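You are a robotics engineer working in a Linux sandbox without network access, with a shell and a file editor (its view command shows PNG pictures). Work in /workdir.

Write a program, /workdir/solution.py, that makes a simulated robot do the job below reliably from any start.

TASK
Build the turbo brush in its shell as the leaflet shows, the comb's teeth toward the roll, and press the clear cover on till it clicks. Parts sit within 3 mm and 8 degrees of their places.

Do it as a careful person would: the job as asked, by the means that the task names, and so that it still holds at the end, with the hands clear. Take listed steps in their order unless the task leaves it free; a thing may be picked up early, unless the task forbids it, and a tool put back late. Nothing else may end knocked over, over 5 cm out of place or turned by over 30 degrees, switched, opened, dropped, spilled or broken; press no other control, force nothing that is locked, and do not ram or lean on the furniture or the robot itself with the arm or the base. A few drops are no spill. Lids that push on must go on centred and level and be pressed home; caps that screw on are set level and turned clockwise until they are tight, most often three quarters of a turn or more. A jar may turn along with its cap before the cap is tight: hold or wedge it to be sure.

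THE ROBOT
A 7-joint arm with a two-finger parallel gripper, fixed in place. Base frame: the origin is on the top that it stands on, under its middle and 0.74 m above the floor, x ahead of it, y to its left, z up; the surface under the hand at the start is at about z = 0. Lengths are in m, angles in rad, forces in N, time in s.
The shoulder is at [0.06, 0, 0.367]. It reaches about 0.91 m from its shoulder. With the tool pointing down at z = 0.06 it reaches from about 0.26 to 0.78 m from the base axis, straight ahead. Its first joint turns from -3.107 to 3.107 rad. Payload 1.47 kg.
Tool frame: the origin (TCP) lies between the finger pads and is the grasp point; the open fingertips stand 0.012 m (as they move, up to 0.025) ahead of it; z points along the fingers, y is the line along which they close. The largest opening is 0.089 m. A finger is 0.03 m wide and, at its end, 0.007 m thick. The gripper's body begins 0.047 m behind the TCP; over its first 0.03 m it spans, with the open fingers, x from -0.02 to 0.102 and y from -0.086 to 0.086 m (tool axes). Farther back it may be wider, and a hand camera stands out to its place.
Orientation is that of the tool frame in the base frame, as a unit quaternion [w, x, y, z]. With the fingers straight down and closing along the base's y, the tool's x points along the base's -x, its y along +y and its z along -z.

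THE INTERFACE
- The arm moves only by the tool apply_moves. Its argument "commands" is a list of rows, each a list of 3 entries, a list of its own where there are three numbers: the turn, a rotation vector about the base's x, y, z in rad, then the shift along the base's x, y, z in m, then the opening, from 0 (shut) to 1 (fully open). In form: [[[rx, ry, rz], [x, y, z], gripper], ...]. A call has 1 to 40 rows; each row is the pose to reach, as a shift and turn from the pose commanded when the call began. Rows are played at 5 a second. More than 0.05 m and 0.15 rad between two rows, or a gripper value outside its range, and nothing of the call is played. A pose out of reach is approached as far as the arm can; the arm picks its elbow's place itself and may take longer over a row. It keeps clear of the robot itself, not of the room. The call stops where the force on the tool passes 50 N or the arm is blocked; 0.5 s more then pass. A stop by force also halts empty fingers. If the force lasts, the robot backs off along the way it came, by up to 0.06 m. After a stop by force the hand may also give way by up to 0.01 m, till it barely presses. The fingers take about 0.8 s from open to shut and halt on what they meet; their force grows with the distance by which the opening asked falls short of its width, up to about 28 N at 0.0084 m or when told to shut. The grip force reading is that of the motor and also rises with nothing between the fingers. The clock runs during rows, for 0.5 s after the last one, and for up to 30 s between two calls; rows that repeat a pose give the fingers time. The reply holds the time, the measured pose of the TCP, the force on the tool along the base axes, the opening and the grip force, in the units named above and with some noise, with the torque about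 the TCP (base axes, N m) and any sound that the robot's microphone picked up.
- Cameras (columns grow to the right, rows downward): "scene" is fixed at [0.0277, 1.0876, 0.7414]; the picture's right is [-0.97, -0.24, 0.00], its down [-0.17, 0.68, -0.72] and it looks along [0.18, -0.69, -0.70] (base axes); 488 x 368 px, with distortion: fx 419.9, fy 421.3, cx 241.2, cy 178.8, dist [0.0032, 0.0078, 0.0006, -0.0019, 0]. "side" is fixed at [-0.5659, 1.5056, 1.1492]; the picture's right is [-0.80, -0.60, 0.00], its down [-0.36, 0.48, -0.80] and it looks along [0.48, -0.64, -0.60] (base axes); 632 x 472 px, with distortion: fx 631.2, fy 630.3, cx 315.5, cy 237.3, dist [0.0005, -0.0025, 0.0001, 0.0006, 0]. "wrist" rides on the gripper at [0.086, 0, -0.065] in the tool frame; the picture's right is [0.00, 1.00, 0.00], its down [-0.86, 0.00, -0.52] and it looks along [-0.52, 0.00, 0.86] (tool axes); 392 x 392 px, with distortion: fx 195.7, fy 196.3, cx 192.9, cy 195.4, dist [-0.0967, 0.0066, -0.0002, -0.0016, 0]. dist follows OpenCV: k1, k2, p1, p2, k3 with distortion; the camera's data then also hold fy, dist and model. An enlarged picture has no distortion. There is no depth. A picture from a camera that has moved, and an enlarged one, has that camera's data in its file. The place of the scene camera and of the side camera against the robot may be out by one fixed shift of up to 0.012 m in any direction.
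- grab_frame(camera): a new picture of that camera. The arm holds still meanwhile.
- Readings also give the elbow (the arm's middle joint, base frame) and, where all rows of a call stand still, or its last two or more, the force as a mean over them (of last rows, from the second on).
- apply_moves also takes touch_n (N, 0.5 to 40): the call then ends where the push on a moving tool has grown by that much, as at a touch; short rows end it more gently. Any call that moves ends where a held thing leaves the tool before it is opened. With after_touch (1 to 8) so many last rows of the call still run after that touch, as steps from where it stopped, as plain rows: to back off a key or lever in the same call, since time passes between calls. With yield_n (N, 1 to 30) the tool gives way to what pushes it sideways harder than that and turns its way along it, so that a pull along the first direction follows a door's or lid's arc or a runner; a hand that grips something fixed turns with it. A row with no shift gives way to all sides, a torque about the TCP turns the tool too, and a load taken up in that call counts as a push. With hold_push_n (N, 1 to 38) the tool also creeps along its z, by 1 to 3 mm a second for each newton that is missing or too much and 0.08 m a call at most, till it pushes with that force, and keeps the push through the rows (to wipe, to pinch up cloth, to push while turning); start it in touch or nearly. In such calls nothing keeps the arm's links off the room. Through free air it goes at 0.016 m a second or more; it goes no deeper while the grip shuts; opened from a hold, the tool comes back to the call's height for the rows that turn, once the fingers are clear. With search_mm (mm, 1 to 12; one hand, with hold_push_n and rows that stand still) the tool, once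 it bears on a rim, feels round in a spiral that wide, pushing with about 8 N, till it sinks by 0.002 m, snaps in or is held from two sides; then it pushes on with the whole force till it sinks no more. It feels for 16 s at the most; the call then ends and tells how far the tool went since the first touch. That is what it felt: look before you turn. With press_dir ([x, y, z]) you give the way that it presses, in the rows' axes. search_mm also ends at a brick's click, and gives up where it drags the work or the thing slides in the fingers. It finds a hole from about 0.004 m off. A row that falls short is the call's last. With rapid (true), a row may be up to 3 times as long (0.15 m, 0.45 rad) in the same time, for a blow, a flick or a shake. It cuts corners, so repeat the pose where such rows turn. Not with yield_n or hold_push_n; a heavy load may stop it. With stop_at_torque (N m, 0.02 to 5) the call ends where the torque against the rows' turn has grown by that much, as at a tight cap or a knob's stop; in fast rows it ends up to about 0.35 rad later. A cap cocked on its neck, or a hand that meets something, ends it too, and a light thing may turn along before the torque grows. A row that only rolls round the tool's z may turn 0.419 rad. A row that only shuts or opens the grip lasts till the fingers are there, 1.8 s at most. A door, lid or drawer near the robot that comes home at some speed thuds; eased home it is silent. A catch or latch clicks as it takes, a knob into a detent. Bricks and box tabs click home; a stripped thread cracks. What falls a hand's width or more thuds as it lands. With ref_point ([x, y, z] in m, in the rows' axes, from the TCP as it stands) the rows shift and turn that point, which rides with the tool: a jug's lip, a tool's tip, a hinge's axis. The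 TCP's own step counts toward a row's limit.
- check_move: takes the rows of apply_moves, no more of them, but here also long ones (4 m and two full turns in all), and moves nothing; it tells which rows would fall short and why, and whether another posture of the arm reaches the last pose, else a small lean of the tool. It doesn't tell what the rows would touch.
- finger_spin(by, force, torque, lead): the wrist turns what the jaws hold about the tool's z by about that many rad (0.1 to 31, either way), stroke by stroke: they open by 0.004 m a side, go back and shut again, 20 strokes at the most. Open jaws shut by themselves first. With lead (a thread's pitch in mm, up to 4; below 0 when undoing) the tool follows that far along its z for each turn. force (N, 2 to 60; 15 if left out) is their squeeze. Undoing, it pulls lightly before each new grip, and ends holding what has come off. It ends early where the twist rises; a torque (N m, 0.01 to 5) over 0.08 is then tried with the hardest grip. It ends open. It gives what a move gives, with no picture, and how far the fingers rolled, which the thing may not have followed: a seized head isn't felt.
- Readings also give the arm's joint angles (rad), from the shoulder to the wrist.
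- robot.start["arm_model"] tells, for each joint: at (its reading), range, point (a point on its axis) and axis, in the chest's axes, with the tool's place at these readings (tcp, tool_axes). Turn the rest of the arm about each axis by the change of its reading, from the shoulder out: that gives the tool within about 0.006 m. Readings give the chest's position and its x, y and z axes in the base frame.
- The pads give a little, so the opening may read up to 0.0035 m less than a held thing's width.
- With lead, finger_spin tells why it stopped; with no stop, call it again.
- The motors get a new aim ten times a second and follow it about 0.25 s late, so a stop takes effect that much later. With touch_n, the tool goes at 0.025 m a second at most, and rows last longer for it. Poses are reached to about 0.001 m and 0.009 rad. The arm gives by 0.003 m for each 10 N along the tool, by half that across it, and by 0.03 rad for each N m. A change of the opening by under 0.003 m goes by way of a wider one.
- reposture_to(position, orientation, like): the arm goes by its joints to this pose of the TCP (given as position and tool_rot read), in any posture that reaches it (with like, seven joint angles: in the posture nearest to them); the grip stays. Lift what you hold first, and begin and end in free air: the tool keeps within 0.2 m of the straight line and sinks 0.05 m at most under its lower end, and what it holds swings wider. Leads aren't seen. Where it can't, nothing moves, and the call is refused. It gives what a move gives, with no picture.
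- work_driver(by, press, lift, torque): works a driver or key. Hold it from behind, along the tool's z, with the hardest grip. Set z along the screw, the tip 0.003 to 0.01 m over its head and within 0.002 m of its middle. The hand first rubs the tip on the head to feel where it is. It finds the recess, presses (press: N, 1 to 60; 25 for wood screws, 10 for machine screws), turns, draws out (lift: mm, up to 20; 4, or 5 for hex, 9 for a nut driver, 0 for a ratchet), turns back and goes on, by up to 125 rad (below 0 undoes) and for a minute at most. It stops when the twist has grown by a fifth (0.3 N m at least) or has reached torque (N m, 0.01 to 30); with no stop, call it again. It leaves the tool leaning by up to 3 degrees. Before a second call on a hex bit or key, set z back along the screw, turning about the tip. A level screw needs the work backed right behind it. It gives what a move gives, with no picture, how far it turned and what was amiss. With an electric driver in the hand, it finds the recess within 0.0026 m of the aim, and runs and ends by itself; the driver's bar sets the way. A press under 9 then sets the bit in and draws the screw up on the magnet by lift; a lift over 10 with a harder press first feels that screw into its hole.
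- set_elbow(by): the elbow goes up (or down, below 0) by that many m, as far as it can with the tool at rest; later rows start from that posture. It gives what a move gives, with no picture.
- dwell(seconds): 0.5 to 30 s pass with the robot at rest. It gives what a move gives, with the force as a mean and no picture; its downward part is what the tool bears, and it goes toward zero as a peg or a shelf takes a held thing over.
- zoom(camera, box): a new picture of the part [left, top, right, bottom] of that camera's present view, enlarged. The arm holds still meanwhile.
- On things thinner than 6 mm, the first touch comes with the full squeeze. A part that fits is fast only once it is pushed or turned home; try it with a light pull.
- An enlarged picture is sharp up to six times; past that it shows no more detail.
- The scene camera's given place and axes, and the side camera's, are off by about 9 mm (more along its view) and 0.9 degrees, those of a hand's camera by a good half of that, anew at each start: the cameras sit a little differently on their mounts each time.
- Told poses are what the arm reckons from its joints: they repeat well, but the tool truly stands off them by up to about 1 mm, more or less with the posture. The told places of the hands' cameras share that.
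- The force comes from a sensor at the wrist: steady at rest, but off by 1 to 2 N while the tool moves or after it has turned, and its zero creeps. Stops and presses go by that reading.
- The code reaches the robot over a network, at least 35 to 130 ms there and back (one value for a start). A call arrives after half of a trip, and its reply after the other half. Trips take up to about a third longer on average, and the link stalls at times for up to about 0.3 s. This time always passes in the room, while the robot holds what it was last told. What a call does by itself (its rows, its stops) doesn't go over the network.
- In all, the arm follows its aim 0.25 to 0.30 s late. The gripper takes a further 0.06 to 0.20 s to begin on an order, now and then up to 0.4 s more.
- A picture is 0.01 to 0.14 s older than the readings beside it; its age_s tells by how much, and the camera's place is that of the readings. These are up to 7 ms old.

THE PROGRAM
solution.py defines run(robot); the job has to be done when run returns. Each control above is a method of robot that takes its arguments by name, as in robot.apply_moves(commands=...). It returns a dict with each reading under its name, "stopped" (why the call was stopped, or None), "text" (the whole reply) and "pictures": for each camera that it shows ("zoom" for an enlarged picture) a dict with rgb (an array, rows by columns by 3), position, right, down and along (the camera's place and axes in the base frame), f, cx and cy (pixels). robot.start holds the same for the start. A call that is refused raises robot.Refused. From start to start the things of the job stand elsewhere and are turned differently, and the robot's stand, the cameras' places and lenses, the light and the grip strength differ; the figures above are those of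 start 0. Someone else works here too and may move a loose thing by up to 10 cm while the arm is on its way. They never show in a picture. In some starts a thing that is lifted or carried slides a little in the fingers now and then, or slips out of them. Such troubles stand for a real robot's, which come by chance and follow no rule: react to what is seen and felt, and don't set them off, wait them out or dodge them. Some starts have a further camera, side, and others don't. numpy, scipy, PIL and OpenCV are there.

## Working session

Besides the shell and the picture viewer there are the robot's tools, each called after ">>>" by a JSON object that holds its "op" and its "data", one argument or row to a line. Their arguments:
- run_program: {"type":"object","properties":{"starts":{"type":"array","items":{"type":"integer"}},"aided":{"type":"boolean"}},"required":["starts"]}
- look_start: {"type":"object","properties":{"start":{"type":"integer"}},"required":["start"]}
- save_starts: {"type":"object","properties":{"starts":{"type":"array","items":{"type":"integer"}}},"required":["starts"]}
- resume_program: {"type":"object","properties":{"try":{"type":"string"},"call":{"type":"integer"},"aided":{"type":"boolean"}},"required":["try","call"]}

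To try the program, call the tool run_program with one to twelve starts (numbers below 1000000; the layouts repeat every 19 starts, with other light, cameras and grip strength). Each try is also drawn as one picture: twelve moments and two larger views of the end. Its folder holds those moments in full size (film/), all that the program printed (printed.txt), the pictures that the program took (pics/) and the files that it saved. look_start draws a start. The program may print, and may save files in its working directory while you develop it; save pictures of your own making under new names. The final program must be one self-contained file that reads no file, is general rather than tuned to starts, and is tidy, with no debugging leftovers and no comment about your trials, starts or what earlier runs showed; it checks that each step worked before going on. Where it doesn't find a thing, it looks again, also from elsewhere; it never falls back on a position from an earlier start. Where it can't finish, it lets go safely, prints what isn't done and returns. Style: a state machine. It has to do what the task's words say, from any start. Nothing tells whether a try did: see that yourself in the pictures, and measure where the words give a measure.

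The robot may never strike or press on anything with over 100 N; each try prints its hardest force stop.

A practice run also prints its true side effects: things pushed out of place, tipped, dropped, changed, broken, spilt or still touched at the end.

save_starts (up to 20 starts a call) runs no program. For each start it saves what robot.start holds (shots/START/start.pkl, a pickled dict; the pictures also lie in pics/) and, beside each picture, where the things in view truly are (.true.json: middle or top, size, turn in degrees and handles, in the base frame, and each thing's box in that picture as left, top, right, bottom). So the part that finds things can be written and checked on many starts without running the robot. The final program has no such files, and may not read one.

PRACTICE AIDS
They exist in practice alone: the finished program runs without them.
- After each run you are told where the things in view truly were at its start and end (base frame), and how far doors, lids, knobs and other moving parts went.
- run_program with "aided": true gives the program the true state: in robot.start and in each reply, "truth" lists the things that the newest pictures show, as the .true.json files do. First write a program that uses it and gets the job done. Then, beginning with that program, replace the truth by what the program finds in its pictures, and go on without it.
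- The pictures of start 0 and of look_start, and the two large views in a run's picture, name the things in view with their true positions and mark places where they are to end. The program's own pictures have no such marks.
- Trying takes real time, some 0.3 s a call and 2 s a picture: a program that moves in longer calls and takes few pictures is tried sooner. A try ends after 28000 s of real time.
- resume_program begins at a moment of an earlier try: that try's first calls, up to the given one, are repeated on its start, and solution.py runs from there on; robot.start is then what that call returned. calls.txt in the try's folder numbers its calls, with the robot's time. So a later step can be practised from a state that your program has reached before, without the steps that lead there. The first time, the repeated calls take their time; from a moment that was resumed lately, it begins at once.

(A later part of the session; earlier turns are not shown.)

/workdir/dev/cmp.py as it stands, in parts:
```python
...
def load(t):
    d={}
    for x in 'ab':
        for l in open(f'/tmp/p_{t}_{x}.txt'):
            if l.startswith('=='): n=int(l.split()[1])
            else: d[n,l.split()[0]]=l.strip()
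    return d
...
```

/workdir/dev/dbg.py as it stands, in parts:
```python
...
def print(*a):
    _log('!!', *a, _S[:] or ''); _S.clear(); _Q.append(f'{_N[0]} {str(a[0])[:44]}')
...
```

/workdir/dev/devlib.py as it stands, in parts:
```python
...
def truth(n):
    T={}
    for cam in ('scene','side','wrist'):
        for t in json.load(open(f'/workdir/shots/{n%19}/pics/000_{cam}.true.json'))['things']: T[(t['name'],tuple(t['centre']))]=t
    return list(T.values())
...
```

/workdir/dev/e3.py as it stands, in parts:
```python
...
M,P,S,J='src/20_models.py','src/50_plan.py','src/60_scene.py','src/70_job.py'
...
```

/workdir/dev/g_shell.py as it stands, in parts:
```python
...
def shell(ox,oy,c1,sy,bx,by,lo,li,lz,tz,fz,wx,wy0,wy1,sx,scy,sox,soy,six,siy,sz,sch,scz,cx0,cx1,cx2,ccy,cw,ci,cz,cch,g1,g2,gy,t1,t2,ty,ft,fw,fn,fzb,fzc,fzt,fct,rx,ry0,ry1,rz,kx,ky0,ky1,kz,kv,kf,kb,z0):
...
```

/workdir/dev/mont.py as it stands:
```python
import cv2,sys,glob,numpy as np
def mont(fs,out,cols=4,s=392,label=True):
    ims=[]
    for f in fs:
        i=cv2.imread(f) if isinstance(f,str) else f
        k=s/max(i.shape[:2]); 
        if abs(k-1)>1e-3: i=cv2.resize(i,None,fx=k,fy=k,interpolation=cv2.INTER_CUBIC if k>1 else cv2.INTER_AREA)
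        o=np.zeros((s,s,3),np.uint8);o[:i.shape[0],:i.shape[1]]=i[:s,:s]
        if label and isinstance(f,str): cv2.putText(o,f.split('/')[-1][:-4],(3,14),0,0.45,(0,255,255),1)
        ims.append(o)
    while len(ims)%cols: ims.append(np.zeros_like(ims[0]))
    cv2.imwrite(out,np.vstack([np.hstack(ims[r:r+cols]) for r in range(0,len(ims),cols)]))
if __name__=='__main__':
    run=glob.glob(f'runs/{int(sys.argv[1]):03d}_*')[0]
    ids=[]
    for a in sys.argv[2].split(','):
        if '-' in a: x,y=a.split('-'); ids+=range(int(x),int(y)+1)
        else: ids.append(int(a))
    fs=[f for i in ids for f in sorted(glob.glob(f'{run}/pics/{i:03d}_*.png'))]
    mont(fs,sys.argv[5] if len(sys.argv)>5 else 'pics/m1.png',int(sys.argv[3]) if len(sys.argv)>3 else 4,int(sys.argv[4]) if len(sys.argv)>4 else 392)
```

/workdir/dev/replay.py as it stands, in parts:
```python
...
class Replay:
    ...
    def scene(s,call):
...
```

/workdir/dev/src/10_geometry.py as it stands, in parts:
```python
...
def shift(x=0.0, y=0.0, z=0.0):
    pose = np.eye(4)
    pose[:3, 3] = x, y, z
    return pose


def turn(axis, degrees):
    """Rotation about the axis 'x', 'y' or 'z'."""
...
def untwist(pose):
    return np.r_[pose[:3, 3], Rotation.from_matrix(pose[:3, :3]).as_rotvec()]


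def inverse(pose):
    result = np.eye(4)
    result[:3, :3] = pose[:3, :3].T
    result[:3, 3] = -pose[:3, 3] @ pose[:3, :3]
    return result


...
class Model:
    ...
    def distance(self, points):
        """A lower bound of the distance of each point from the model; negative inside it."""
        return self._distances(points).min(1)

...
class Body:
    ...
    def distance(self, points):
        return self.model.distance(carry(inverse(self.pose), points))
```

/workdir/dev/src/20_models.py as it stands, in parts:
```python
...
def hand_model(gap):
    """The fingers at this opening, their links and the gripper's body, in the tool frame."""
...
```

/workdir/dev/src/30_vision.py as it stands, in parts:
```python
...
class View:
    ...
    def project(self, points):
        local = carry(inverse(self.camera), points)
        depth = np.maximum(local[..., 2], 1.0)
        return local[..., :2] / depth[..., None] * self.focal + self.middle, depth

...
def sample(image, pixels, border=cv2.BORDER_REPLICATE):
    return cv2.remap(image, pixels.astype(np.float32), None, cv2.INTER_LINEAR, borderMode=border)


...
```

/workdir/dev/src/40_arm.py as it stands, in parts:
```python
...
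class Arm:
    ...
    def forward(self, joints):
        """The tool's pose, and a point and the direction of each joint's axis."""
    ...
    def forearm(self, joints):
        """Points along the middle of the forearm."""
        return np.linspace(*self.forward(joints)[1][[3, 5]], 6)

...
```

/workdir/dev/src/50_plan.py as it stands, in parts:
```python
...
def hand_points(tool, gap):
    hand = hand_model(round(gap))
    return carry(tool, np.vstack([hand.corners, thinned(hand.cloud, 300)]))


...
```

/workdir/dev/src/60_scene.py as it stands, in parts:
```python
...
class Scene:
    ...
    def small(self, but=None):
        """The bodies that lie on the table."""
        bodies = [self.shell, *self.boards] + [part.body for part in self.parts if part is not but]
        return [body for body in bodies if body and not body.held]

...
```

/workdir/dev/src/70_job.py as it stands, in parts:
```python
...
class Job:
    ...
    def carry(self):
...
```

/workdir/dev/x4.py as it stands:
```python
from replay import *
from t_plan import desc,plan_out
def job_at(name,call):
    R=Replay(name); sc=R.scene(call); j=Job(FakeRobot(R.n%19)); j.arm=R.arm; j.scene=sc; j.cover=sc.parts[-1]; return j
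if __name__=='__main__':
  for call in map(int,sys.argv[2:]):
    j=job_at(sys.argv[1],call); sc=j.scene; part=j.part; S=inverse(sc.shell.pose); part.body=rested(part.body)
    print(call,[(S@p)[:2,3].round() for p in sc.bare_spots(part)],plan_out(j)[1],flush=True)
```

```bash
cd /workdir/dev; export OMP_NUM_THREADS=1 OPENBLAS_NUM_THREADS=1; grep "^\[295\|^\[669" ../runs/042_start17/log.txt | cut -c1-330; cat > z1.py <<'E'
from x4 import *
for call,q in (286,[-0.22,0.79,0.03,1.93,-0.19,1.49,-1.63]),(660,eval(sys.argv[1])):
    j=job_at('042_start17',call); sc=j.scene; arm=j.arm; S=inverse(sc.shell.pose)
    tool,piv,ax=arm.forward(np.array(q)); L=sc.large[1]
    print('leaflet',untwist(S@L.pose)*[1,1,1,57.3,57.3,57.3],'tcp',carry(S,tool[:3,3]))
    print(carry(S,piv[3:]).round(), L.distance(piv[3:]).round(), carry(inverse(tool),piv[3:]).round())
    hp=hand_points(tool,14); d=L.distance(hp); print(d.min(),carry(inverse(tool),hp[d.argmin()]), L.distance(arm.forearm(np.array(q))).round())
    print([round(hand_model(14).distance(carry(inverse(tool)@b.pose,b.model.cloud)).min(),1) for b in sc.small()])
E
python z1.py "[$(grep '^\[669' ../runs/042_start17/log.txt | grep -o 'q \[[^]]*' | head -1 | cut -c4- | sed 's/^ *//; s/  */,/g')]"; python -c "
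from mont import mont
import glob
mont(sorted(glob.glob('/workdir/runs/042_start17/film/*'))[5:9],'/workdir/pics/m1.png',2,700)"
```

```text
[295 t458 r716] !! PICK: the hand fell short (out of reach) ['gap 13.9 q [-0.22  0.79  0.03  1.93 -0.19  1.49 -1.63]']
[669 t1133 r1620]     apply {'touch_n': 5.0} [-28.32  76.51  78.4 ] F [ 0.  -0.5 -0.6] T [-0.07  0.01  0.  ] 13.9 stopped in row 6: the arm was blocked (hand on something outside); the 
[669 t1136 r1620] !! PICK: the hand fell short (stopped in row 6: the arm was blocked (hand on something outside); the commanded pose is now the measured one) ['gap 13.9 q [-0.18  0.75  0.01  1.95 -0.14  1.48 -1.62]']
leaflet [ 64.98 333.11   0.    -0.01  -0.02   0.38] tcp [-12.38  69.14  70.75]
[[-53.  41. 536.]
 [-18. 249. 256.]
 [-18. 249. 256.]
 [-13. 201. 143.]] [473. 140. 140. 113.] [[  40. -422. -199.]
 [   5.  -76. -247.]
 [   5.  -76. -247.]
 [   0.    0. -150.]]
8.087882950523422 [   0.     49.23 -290.  ] [473. 406. 339. 273. 206. 140.]
[np.float64(11.7), np.float64(156.7), np.float64(40.1), np.float64(74.1), np.float64(74.8), np.float64(24.5), np.float64(109.3), np.float64(128.1), np.float64(75.6), np.float64(202.9), np.float64(126.5)]
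leaflet [ 64.98 333.11   0.    -0.01  -0.02   0.38] tcp [-26.5   75.09  79.29]
[[-62.  36. 546.]
 [-29. 250. 269.]
 [-29. 250. 269.]
 [-25. 204. 155.]] [483. 147. 147. 117.] [[  32. -423. -201.]
 [   4.  -76. -247.]
 [   4.  -76. -247.]
 [   0.    0. -150.]]
15.528908714113598 [  -0.     49.23 -290.  ] [483. 416. 348. 281. 214. 147.]
[np.float64(18.0), np.float64(175.2), np.float64(44.0), np.float64(81.9), np.float64(84.3), np.float64(35.4), np.float64(100.3), np.float64(115.7), np.float64(88.1), np.float64(202.6), np.float64(139.5)]
```

View /workdir/pics/m1.png

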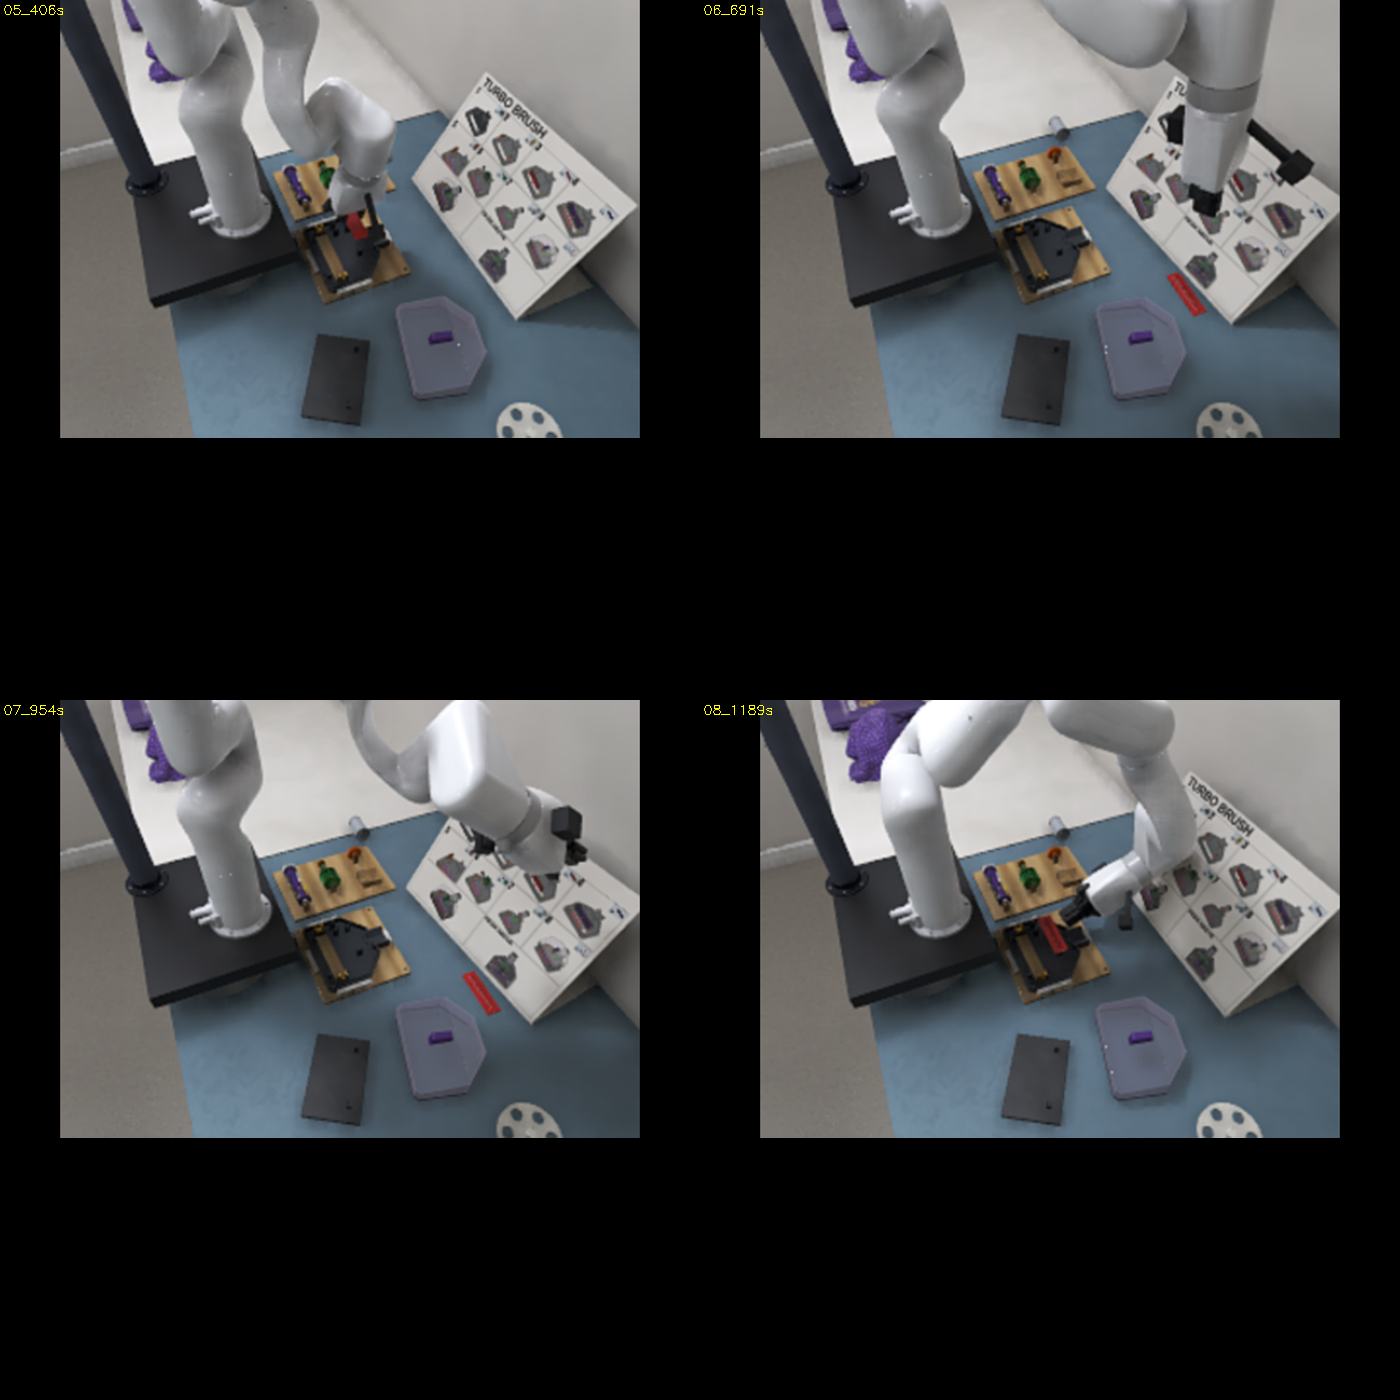

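```bash
cd /workdir/dev; export OMP_NUM_THREADS=1 OPENBLAS_NUM_THREADS=1; cat > z2.py <<'E'
from devlib import *
for d in sorted(glob.glob('/workdir/runs/042_*'))+sorted(glob.glob('/workdir/runs/037_*')):
    n=int(d.split('start')[1]); fs=sorted(glob.glob(d+'/job*.pkl'),key=lambda f:int(f.split('job')[1][:-4]))
    z=pickle.load(open(fs[0],'rb')); S=inverse(z['shell']); t=[t for t in truth(n) if 'leaflet' in t['name']]
    L=S@z['large'][1]
    print(n,L[:2,3].round(1),np.degrees(np.arctan2(L[1,0],L[0,0])).round(1), t and (carry(S,1e3*np.array(t[0]['centre'])).round(1), t[0].get('size')))
E
python z2.py; ls ../runs/042_start17 | grep survey | head -5
```

```text
1 [ -7.3 335.4] 0.2 (array([ -0.1, 327.1, 133.4]), [0.42, 0.193, 0.265])
12 [ 36.7 319.3] -0.9 (array([ 39.9, 308.9, 133.6]), [0.42, 0.193, 0.265])
15 [-61.  319.4] -1.8 (array([-60.8, 311.2, 133.2]), [0.42, 0.193, 0.265])
17 [ 65.  333.1] 0.4 (array([ 60.2, 325.4, 133.2]), [0.42, 0.193, 0.265])
218 [  8.  335.7] -0.4 []
4 [ -6.7 335.6] 0.3 []
7 [-59.8 315.5] -2.1 (array([-48.4, 308.5, 133.1]), [0.42, 0.193, 0.265])
9 [  7.2 336.7] 0.0 []
210 [  7.5 334. ] -0.0 (array([ -0.5, 327.6, 133.4]), [0.42, 0.193, 0.265])
211 [-18.8 318.5] 1.0 (array([-10.5, 316.8, 133.4]), [0.42, 0.193, 0.265])
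212 [  2.9 336.2] 0.0 (array([  1.1, 327.5, 133.4]), [0.42, 0.193, 0.265])
213 [ -7.  335.7] 0.3 []
214 [  0.  336.4] 0.1 (array([  1.2, 327.7, 132.6]), [0.42, 0.193, 0.265])
215 [ -0.4 335.8] 0.0 []
216 [-59.8 315.7] -1.9 (array([-47.1, 309.4, 133.3]), [0.42, 0.193, 0.265])
217 [ -2.1 329.9] 0.3 (array([  4.1, 322.3, 133. ]), [0.42, 0.193, 0.265])
218 [  8.3 335.7] -0.4 []
219 [ 33.2 323.6] 1.3 (array([ 32.1, 315.6, 133.2]), [0.42, 0.193, 0.265])
o061_1_survey.jpg
o061_2_survey.jpg
o061_3_survey.jpg
o061_4_survey.jpg
o1032_229_survey.jpg
```

```bash
cd /workdir/dev; python -c "
from mont import mont
import glob
mont(sorted(glob.glob('/workdir/runs/042_start17/o061*survey*'))[1:4]+sorted(glob.glob('/workdir/runs/042_start1/o0[4-9]*survey*'))[1:2],'/workdir/pics/m1.png',2,1000)"
```

```text
(no output)
```

View /workdir/pics/m1.png

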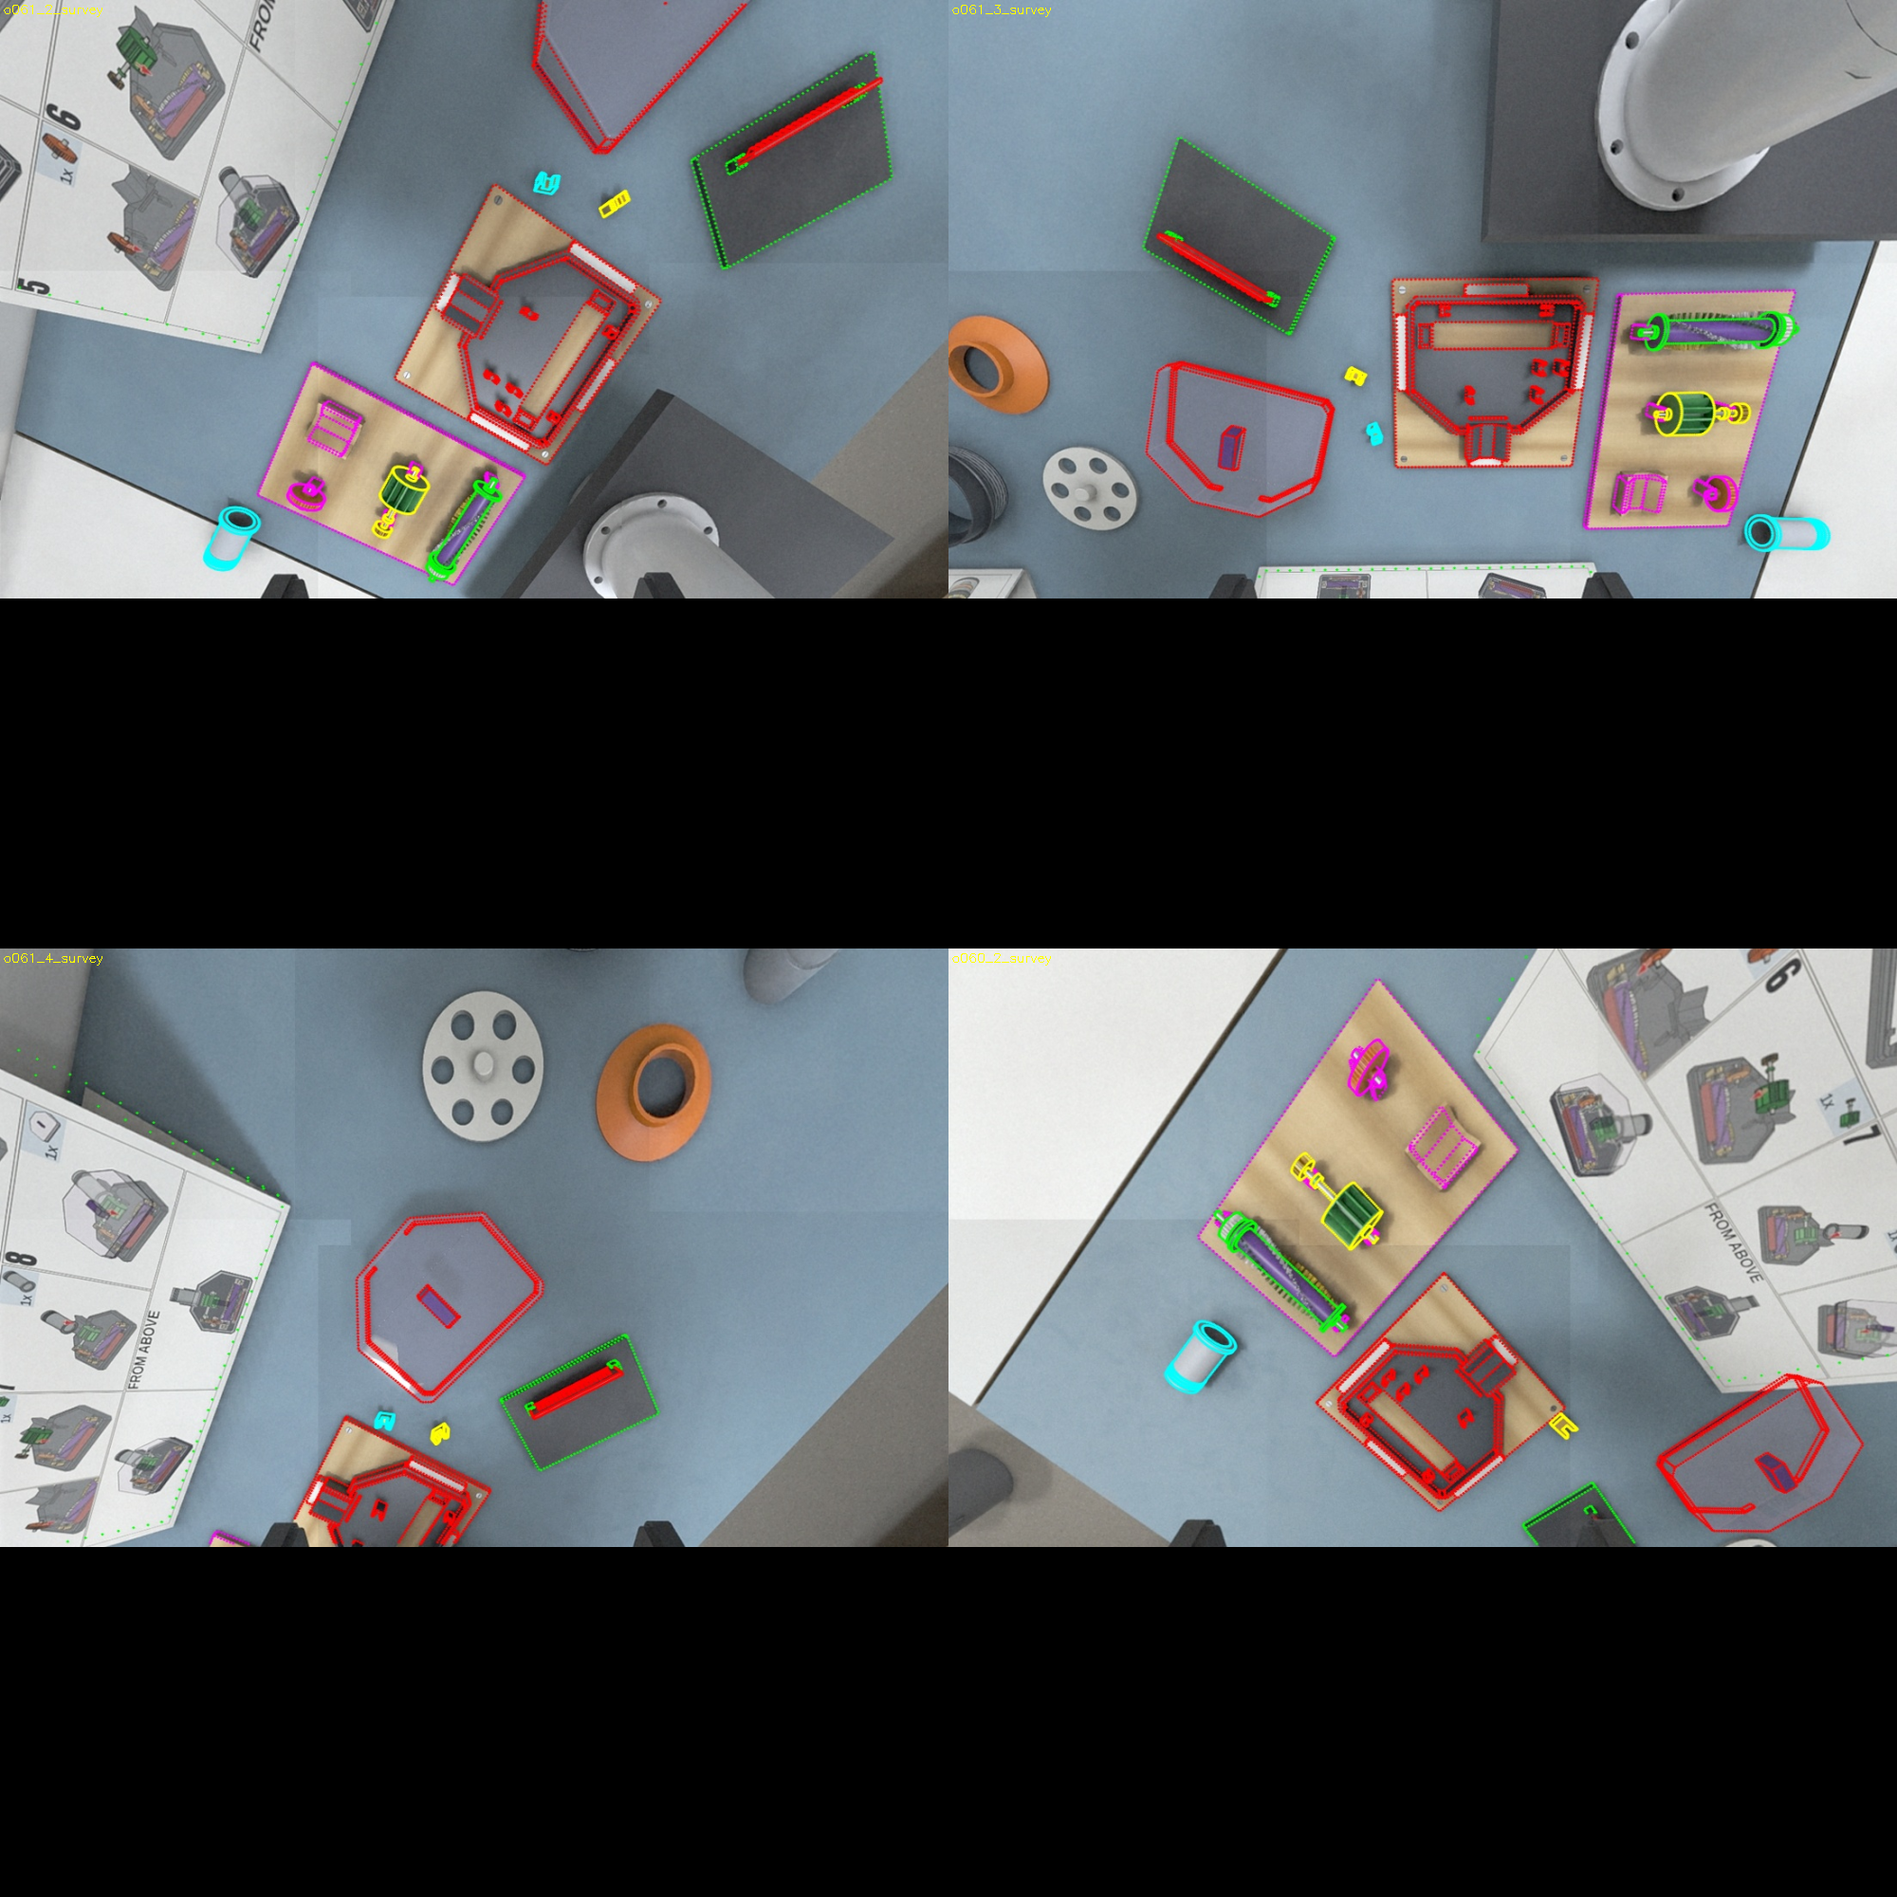

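```bash
cd /workdir/dev; cat src/10_geometry.py; cat replay.py | head -50
```

```text
# ---------------------------------------------------------------------------------------------
# Poses and solids
# ---------------------------------------------------------------------------------------------

def shift(x=0.0, y=0.0, z=0.0):
    pose = np.eye(4)
    pose[:3, 3] = x, y, z
    return pose


def turn(axis, degrees):
    """Rotation about the axis 'x', 'y' or 'z'."""
    i, j = {'x': (1, 2), 'y': (2, 0), 'z': (0, 1)}[axis]
    cos, sin = np.cos(np.radians(degrees)), np.sin(np.radians(degrees))
    pose = np.eye(4)
    pose[i, i], pose[i, j], pose[j, i], pose[j, j] = cos, -sin, sin, cos
    return pose


def twist(step):
    """Pose of a shift and a rotation vector, given as six numbers."""
    pose = shift(*step[:3])
    pose[:3, :3] = Rotation.from_rotvec(step[3:]).as_matrix()
    return pose


def untwist(pose):
    return np.r_[pose[:3, 3], Rotation.from_matrix(pose[:3, :3]).as_rotvec()]


def inverse(pose):
    result = np.eye(4)
    result[:3, :3] = pose[:3, :3].T
    result[:3, 3] = -pose[:3, 3] @ pose[:3, :3]
    return result


def carry(pose, points):
    return np.asarray(points, float) @ pose[:3, :3].T + pose[:3, 3]


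def unit(vectors):
    return vectors / np.maximum(np.linalg.norm(vectors, axis=-1, keepdims=True), 1e-9)


def thinned(items, most):
    return items[np.linspace(0, len(items) - 1, min(most, len(items))).astype(int)]


def heading(pose):
    """Direction of the pose's x axis, seen from above, in degrees."""
    return np.degrees(np.arctan2(pose[1, 0], pose[0, 0]))


def box(xs, ys, zs):
    return np.array(list(itertools.product(xs, ys, zs)), float)


def prism(axis, ends, outline):
    """A convex outline drawn out along an axis; it lists the two other coordinates in order."""
    return np.vstack([np.insert(np.array(outline, float), 'xyz'.index(axis), end, axis=1) for end in ends])


def rod(axis, ends, diameter, sides=20):
    angles = np.arange(sides) * 2 * np.pi / sides
    radius = diameter / 2 * (1 + (np.pi / sides) ** 2 / 6)
    return prism(axis, ends, radius * np.c_[np.cos(angles), np.sin(angles)])


def both_sides(solids, axis='x'):
    """The solids and their mirror images."""
    sign = np.where(np.arange(3) == 'xyz'.index(axis), -1, 1)
    return list(solids) + [solid * sign for solid in solids]


def moved(pose, solids):
    return [carry(pose, solid) for solid in solids]


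def inset(path, depth):
    """The open path, moved to its left by depth."""
    along = unit(np.diff(np.array(path, float), axis=0))
    left = np.c_[-along[:, 1], along[:, 0]]
    before, after = np.vstack([left[:1], left]), np.vstack([left, left[-1:]])
    return path + depth * (before + after) / (1 + (before * after).sum(1))[:, None]


def walls(path, profile):
    """Solids that follow the path with a cross-section of (depth to the left, height) corners."""
    rings = [np.insert(inset(path, depth), 2, height, axis=1) for depth, height in profile]
    return [np.vstack([ring[i:i + 2] for ring in rings]) for i in range(len(path) - 1)]


class Model:
    """A union of coloured convex solids, with points sampled along its edges and over its faces.

    The colour named first is its main one; alike are the turns that leave it as it is, and
    contrast tells how well its edges show."""

    def __init__(self, step, alike=(np.eye(4),), contrast=1.0, **solids_by_colour):
        self.step, self.contrast, self.main_colour = step, contrast, next(iter(solids_by_colour))
        self.alike, self.spins = np.array(alike), len(alike) > 2
        self.solids = [solid for solids in solids_by_colour.values() for solid in solids]
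        self.colours = np.array([colour for colour, solids in solids_by_colour.items() for _ in solids])
        self.corners = np.vstack(self.solids)
        self.centre = (self.corners.min(0) + self.corners.max(0)) / 2
        self.radius = np.linalg.norm(self.corners - self.centre, axis=1).max()
        self.balls = np.array([np.r_[solid.mean(0), np.linalg.norm(solid - solid.mean(0), axis=1).max()]
                               for solid in self.solids])
        self.planes, edges, faces = zip(*(self._sample(index) for index in range(len(self.solids))))
        self.first_plane = np.cumsum([0] + [len(planes) for planes in self.planes[:-1]])
        self.all_planes = np.vstack(self.planes)
        self.edges = self._true_edges(np.vstack(edges), np.repeat(self.colours, [len(e) for e in edges]))
        self.sharp = (self.edges[:, 2] * self.edges[:, 3]).sum(1) < 0.9
        skin = np.vstack(faces)
        exposed = self.distance(skin[:, 0] + 0.2 * skin[:, 1]) > 0
        self.skin = skin[exposed]
        self.skin_colour = np.repeat(self.colours, [len(f) for f in faces])[exposed]
        self.patch = self.skin[self.skin_colour == self.main_colour, 0].mean(0)
        self.cloud = np.vstack([self.skin[:, 0], self.edges[self.sharp, 0]])

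    def _sample(self, index):
        """Planes of a solid, its edge samples (point, direction, two normals, two ways across the
        faces) and its face samples (point, normal)."""
        solid = self.solids[index]
        hull = ConvexHull(solid)
        face = (np.abs(hull.equations[:, None] - hull.equations).max(2) < 1e-3).argmax(1)
        normals = hull.equations[:, :3]
        edges, faces = [], []
        for i, k in itertools.product(range(len(face)), range(3)):
            j = hull.neighbors[i, k]
            if face[i] < face[j]:
                start, end = solid[np.delete(hull.simplices[i], k)]
                along = unit(end - start)
                across = np.cross(along, normals[[i, j]])
                across *= np.sign((across * normals[[j, i]]).sum(1))[:, None]
                count = int(np.ceil(np.linalg.norm(end - start) / self.step))
                edges += [[start + (end - start) * (n + 0.5) / count, along, normals[i], normals[j], *across]
                          for n in range(count)]
        triangles = solid[hull.simplices]
        sides = triangles[:, 1:] - triangles[:, :1]
        area = np.linalg.norm(np.cross(sides[:, 0], sides[:, 1]), axis=1) / 2
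        count = int(area.sum() / self.step ** 2 / 2) + 4
        which = np.searchsorted(np.cumsum(area), (np.arange(count) + 0.5) / count * area.sum())
        mix = np.outer(np.arange(count), [0.7549, 0.5698]) % 1
        mix = np.where(mix.sum(1, keepdims=True) > 1, 1 - mix, mix)
        faces = np.stack([triangles[which, 0] + (mix[:, :, None] * sides[which]).sum(1), normals[which]], 1)
        return hull.equations[np.unique(face)], np.array(edges), faces

    def _true_edges(self, edges, colours):
        """Leaves out the edges that are buried, and the seams where like-coloured faces run on."""
        point = edges[:, 0]
        keep = np.zeros(len(edges), bool)
        for side in (0, 1):
            keep |= self.distance(point - 0.1 * edges[:, 4 + side] + 0.05 * edges[:, 2 + side]) > 0
        for side in (0, 1):
            beyond, out = point + 0.3 * edges[:, 4 + side], 0.1 * edges[:, 2 + side]
            under = self._distances(beyond - out)
            keep &= ~((under.min(1) < 0) & (self.colours[under.argmin(1)] == colours)
                      & (self.distance(beyond + out) > 0) & ((edges[:, 2] * edges[:, 3]).sum(1) < 0.9))
        return edges[keep]

    def _distances(self, points):
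        heights = points @ self.all_planes[:, :3].T + self.all_planes[:, 3]
        return np.maximum.reduceat(heights, self.first_plane, axis=1)

    def distance(self, points):
        """A lower bound of the distance of each point from the model; negative inside it."""
        return self._distances(points).min(1)

    def nearest_alike(self, pose, other):
        """The pose that looks like the first and is turned least against the second."""
        twins = pose @ self.alike
        return twins[(twins[:, :3, :3] * other[:3, :3]).sum((1, 2)).argmax()]

    def apart(self, pose, other):
        """How far two poses are apart, in mm and in degrees."""
        step = inverse(other) @ self.nearest_alike(pose, other)
        cosine = step[0, 0] if self.spins else (np.trace(step[:3, :3]) - 1) / 2
        return np.linalg.norm(carry(step, self.centre) - self.centre), np.degrees(np.arccos(np.clip(cosine, -1, 1)))

    def hides(self, points, eye):
        """Which points the model hides from the eye."""
        rays = points - eye
        lengths = np.linalg.norm(rays, axis=1)
        rays = rays / lengths[:, None]
        to_balls = self.balls[:, :3] - eye
        near = (to_balls ** 2).sum(1) - (rays @ to_balls.T) ** 2 < self.balls[:, 3] ** 2
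        hidden = np.zeros(len(points), bool)
        for index in np.flatnonzero(near.any(0) & (self.colours != 'clear')):
            chosen = np.flatnonzero(near[:, index] & ~hidden)
            planes = self.planes[index]
            rate = rays[chosen] @ planes[:, :3].T + 1e-12
            crossing = -(planes[:, :3] @ eye + planes[:, 3] + 0.03) / rate
            enter = np.where(rate < 0, crossing, 0).max(1)
            leave = np.where(rate > 0, crossing, np.inf).min(1)
            hidden[chosen] = enter < np.minimum(leave, lengths[chosen] - 0.2)
        return hidden

    def outline(self, eye):
        """Points and directions of the edges that face the eye."""
        facing = (self.edges[:, 2:4] * (eye - self.edges[:, :1])).sum(2) > 0
        return self.edges[np.where(self.sharp, facing.any(1), facing.sum(1) == 1), :2]


class Body:
    """A model in a pose: in the base frame, or in the tool frame while it is held."""

    def __init__(self, model, pose, held=False):
        self.model, self.pose, self.held = model, pose, held

    def pose_in(self, view):
        return view.tool @ self.pose if self.held else self.pose

    @property
    def middle(self):
        return carry(self.pose, self.model.centre)

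    @property
    def corners(self):
        return carry(self.pose, self.model.corners)

    def distance(self, points):
        return self.model.distance(carry(inverse(self.pose), points))
from devlib import *
import re
class Replay:
    def __init__(s,name):
        s.d=glob.glob(f'/workdir/runs/{name}*')[0]; s.n=int(s.d.split('start')[-1])
        calls=[int(l.split()[0]) for l in open(s.d+'/calls.txt') if 'zoom' in l]
        files=sorted(glob.glob(s.d+'/pics/*zoom.png'),key=lambda f:int(f.split('/')[-1].split('_')[0]))
        s.files=dict(zip(calls[-len(files):],files)); s.jobs=sorted(int(f.split('job')[-1][:-4]) for f in glob.glob(s.d+'/job*.pkl'))
        s.log=open((glob.glob(s.d+'/log.txt')+[s.d+'/printed.txt'])[0]).read().splitlines()
    def scene(s,call):
        z=pickle.load(open(f'{s.d}/job{max(j for j in s.jobs if j<=call)}.pkl','rb')); arm=fakearm(s.n%19); sc=Scene(arm)
        arm.optics.error,arm.optics.table,arm.mount=z['err'],z['table'],z['mount']
        sc.shell=Body(SHELL_ON_BOARD,z['shell']); sc.large=[Body(m,p) for m,p in zip((STAND,LEAFLET,ROOM),z['large'])]
        sc.boards=[Body(COMB_BOARD if c else AXLE_BOARD,p) for c,p in z['boards']]
        for q,(st,pose) in zip(sc.parts,z['parts']): q.seated,q.body=st,None if pose is None else Body(q.model,pose)
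        if z['pans']:
          for told,focal,middle,rgb,tool in pickle.load(open(z['pans'],'rb')):
            sc.panoramas.append(View(dict(rgb=rgb,f=focal,cx=middle[0],cy=middle[1],position=told[:3,3]/1e3,right=told[:3,0],down=told[:3,1],along=told[:3,2]),arm.optics,tool,Body(hand_model(89),np.eye(4),True)))
        sc.find_clutter(); s.arm=arm; return sc
    def view(s,call,gap=40):
        f=s.files[call]; j=json.load(open(f[:-4]+'.json')); j['rgb']=cv2.imread(f)[...,::-1].copy()
        return View(j,s.arm.optics,told_camera(j)@inverse(s.arm.mount),Body(hand_model(gap),np.eye(4),True))
    def looks(s,word):
        for l in s.log:
            m=re.match(r'\[(\d+) .*?\] LOOK '+word+r' \[([^\]]*)\]',l)
            if m:
                c=int(m.group(1)); j=max([j for j in s.jobs if j<c]); sc=s.scene(j)
                vs=[s.view(k) for k in s.files if j<k<=c]
                if vs: yield c,sc,vs,sc.shell.pose@twist(np.array(m.group(2).split(),float)/[1,1,1,57.3,57.3,57.3])
```

```bash
cd /workdir/dev; export OMP_NUM_THREADS=1 OPENBLAS_NUM_THREADS=1; cat > z3.py <<'E'
from replay import *
out=[]
for name in '042_start17','042_start1','037_start216':
    R=Replay(name if name!='042_start1' else '042_start1/'[:-1]) if name!='042_start1' else None
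    if R is None:
        R=Replay('042_start12')
    sc=R.scene(R.jobs[0]); t=[t for t in truth(R.n) if 'leaflet' in t['name']][0]
    print(R.n,{k:v for k,v in t.items() if k not in('box',)})
    P=shift(*1e3*np.array(t['centre'][:2]))@turn('z',t['turn_deg'] if 'turn_deg' in t else t['turn'])
    F=P@shift(0,-96,2)@turn('x',55)
    g=np.stack(np.meshgrid(np.arange(-240,240,0.75),np.arange(200,-30,-0.75),[0.]),-1)[:,:,0]
    row=[]
    for v in sc.panoramas[:4]:
        im=sample(v.image,v.project(carry(F,g))[0],cv2.BORDER_CONSTANT).astype(np.uint8)[...,::-1].copy()
        cv2.rectangle(im,(40,-5),(600,int(200/.75)),(0,0,255),1); row.append(im)
    out.append(np.vstack(row+[row[0]*0]*(4-len(row))))
cv2.imwrite('/workdir/pics/m1.png',np.hstack(out))
E
python z3.py
```

```text
17 {'name': 'turbo brush leaflet', 'centre': [0.583, -0.167, 0.133], 'size': [0.42, 0.193, 0.265], 'yaw': -89.0, 'tilt': 0, 'foot_top_z': [0.0, 0.265]}Traceback (most recent call last):
  File "/workdir/dev/z3.py", line 9, in <module>
    P=shift(*1e3*np.array(t['centre'][:2]))@turn('z',t['turn_deg'] if 'turn_deg' in t else t['turn'])
                                                                                           ~^^^^^^^^
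KeyError: 'turn'
```

View /workdir/pics/m1.png

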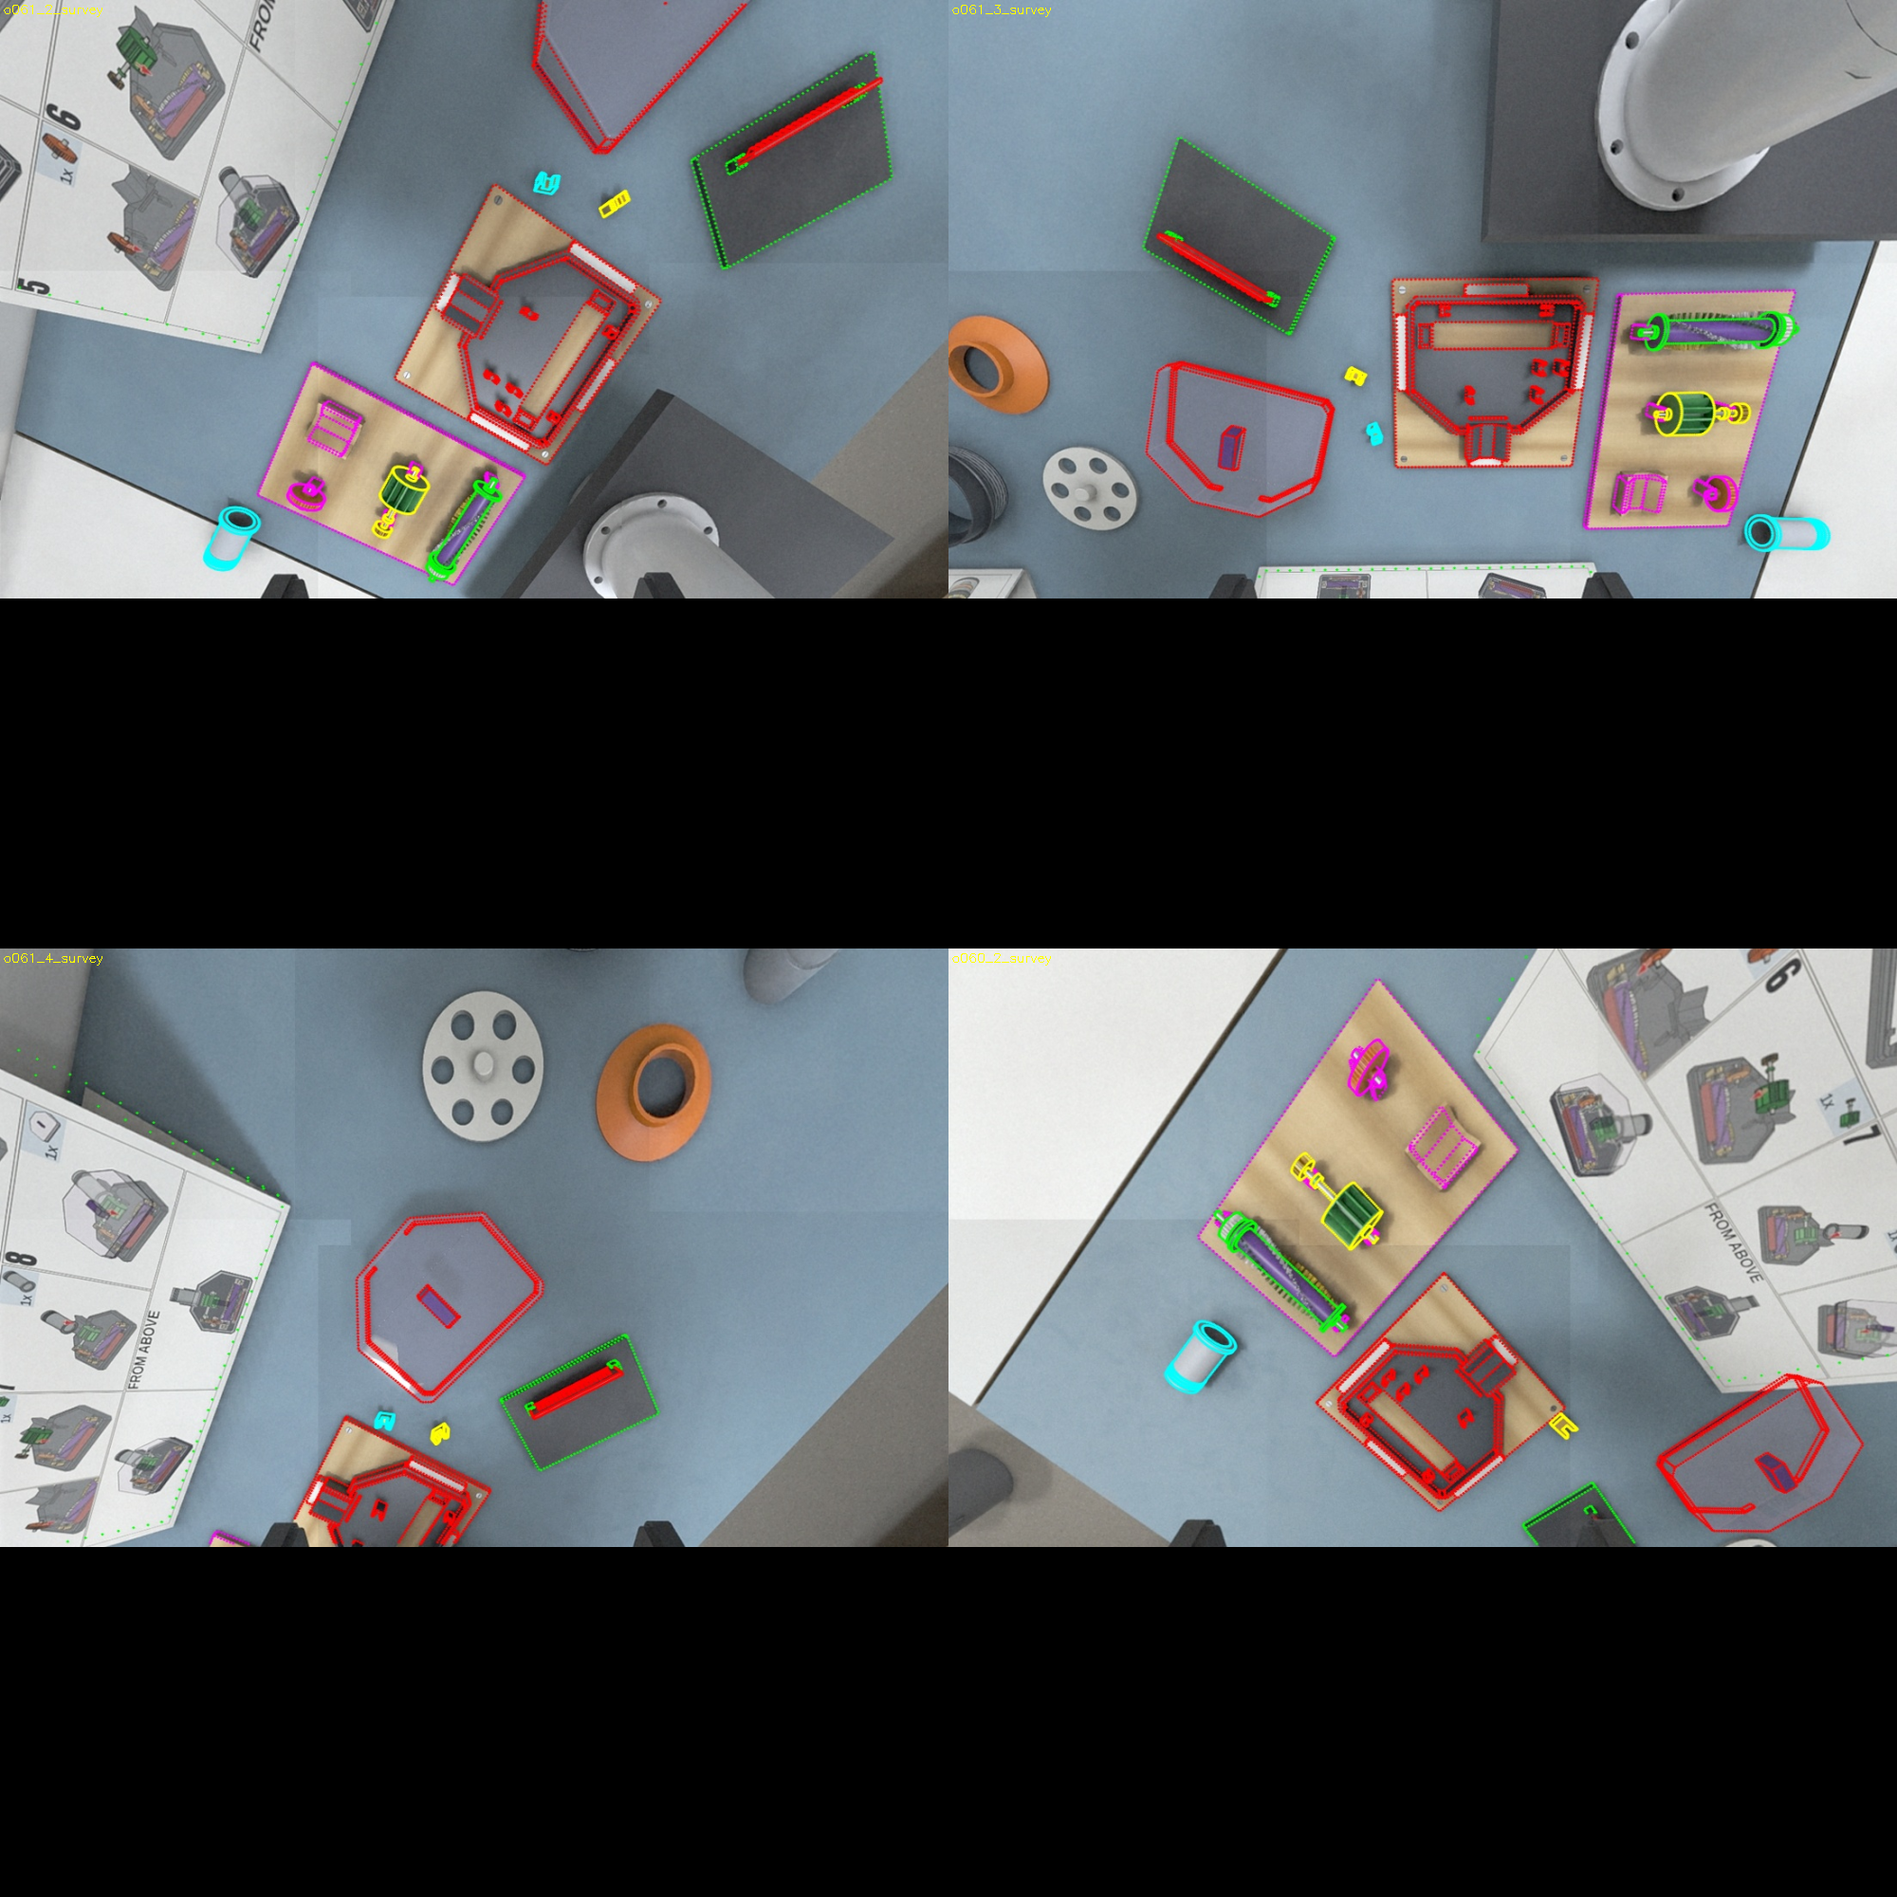

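```bash
cd /workdir/dev; export OMP_NUM_THREADS=1 OPENBLAS_NUM_THREADS=1; sed -i "s/t\['turn_deg'\] if 'turn_deg' in t else t\['turn'\]/t['yaw']/" z3.py; python z3.py >/dev/null && echo ok
```

```text
ok
```

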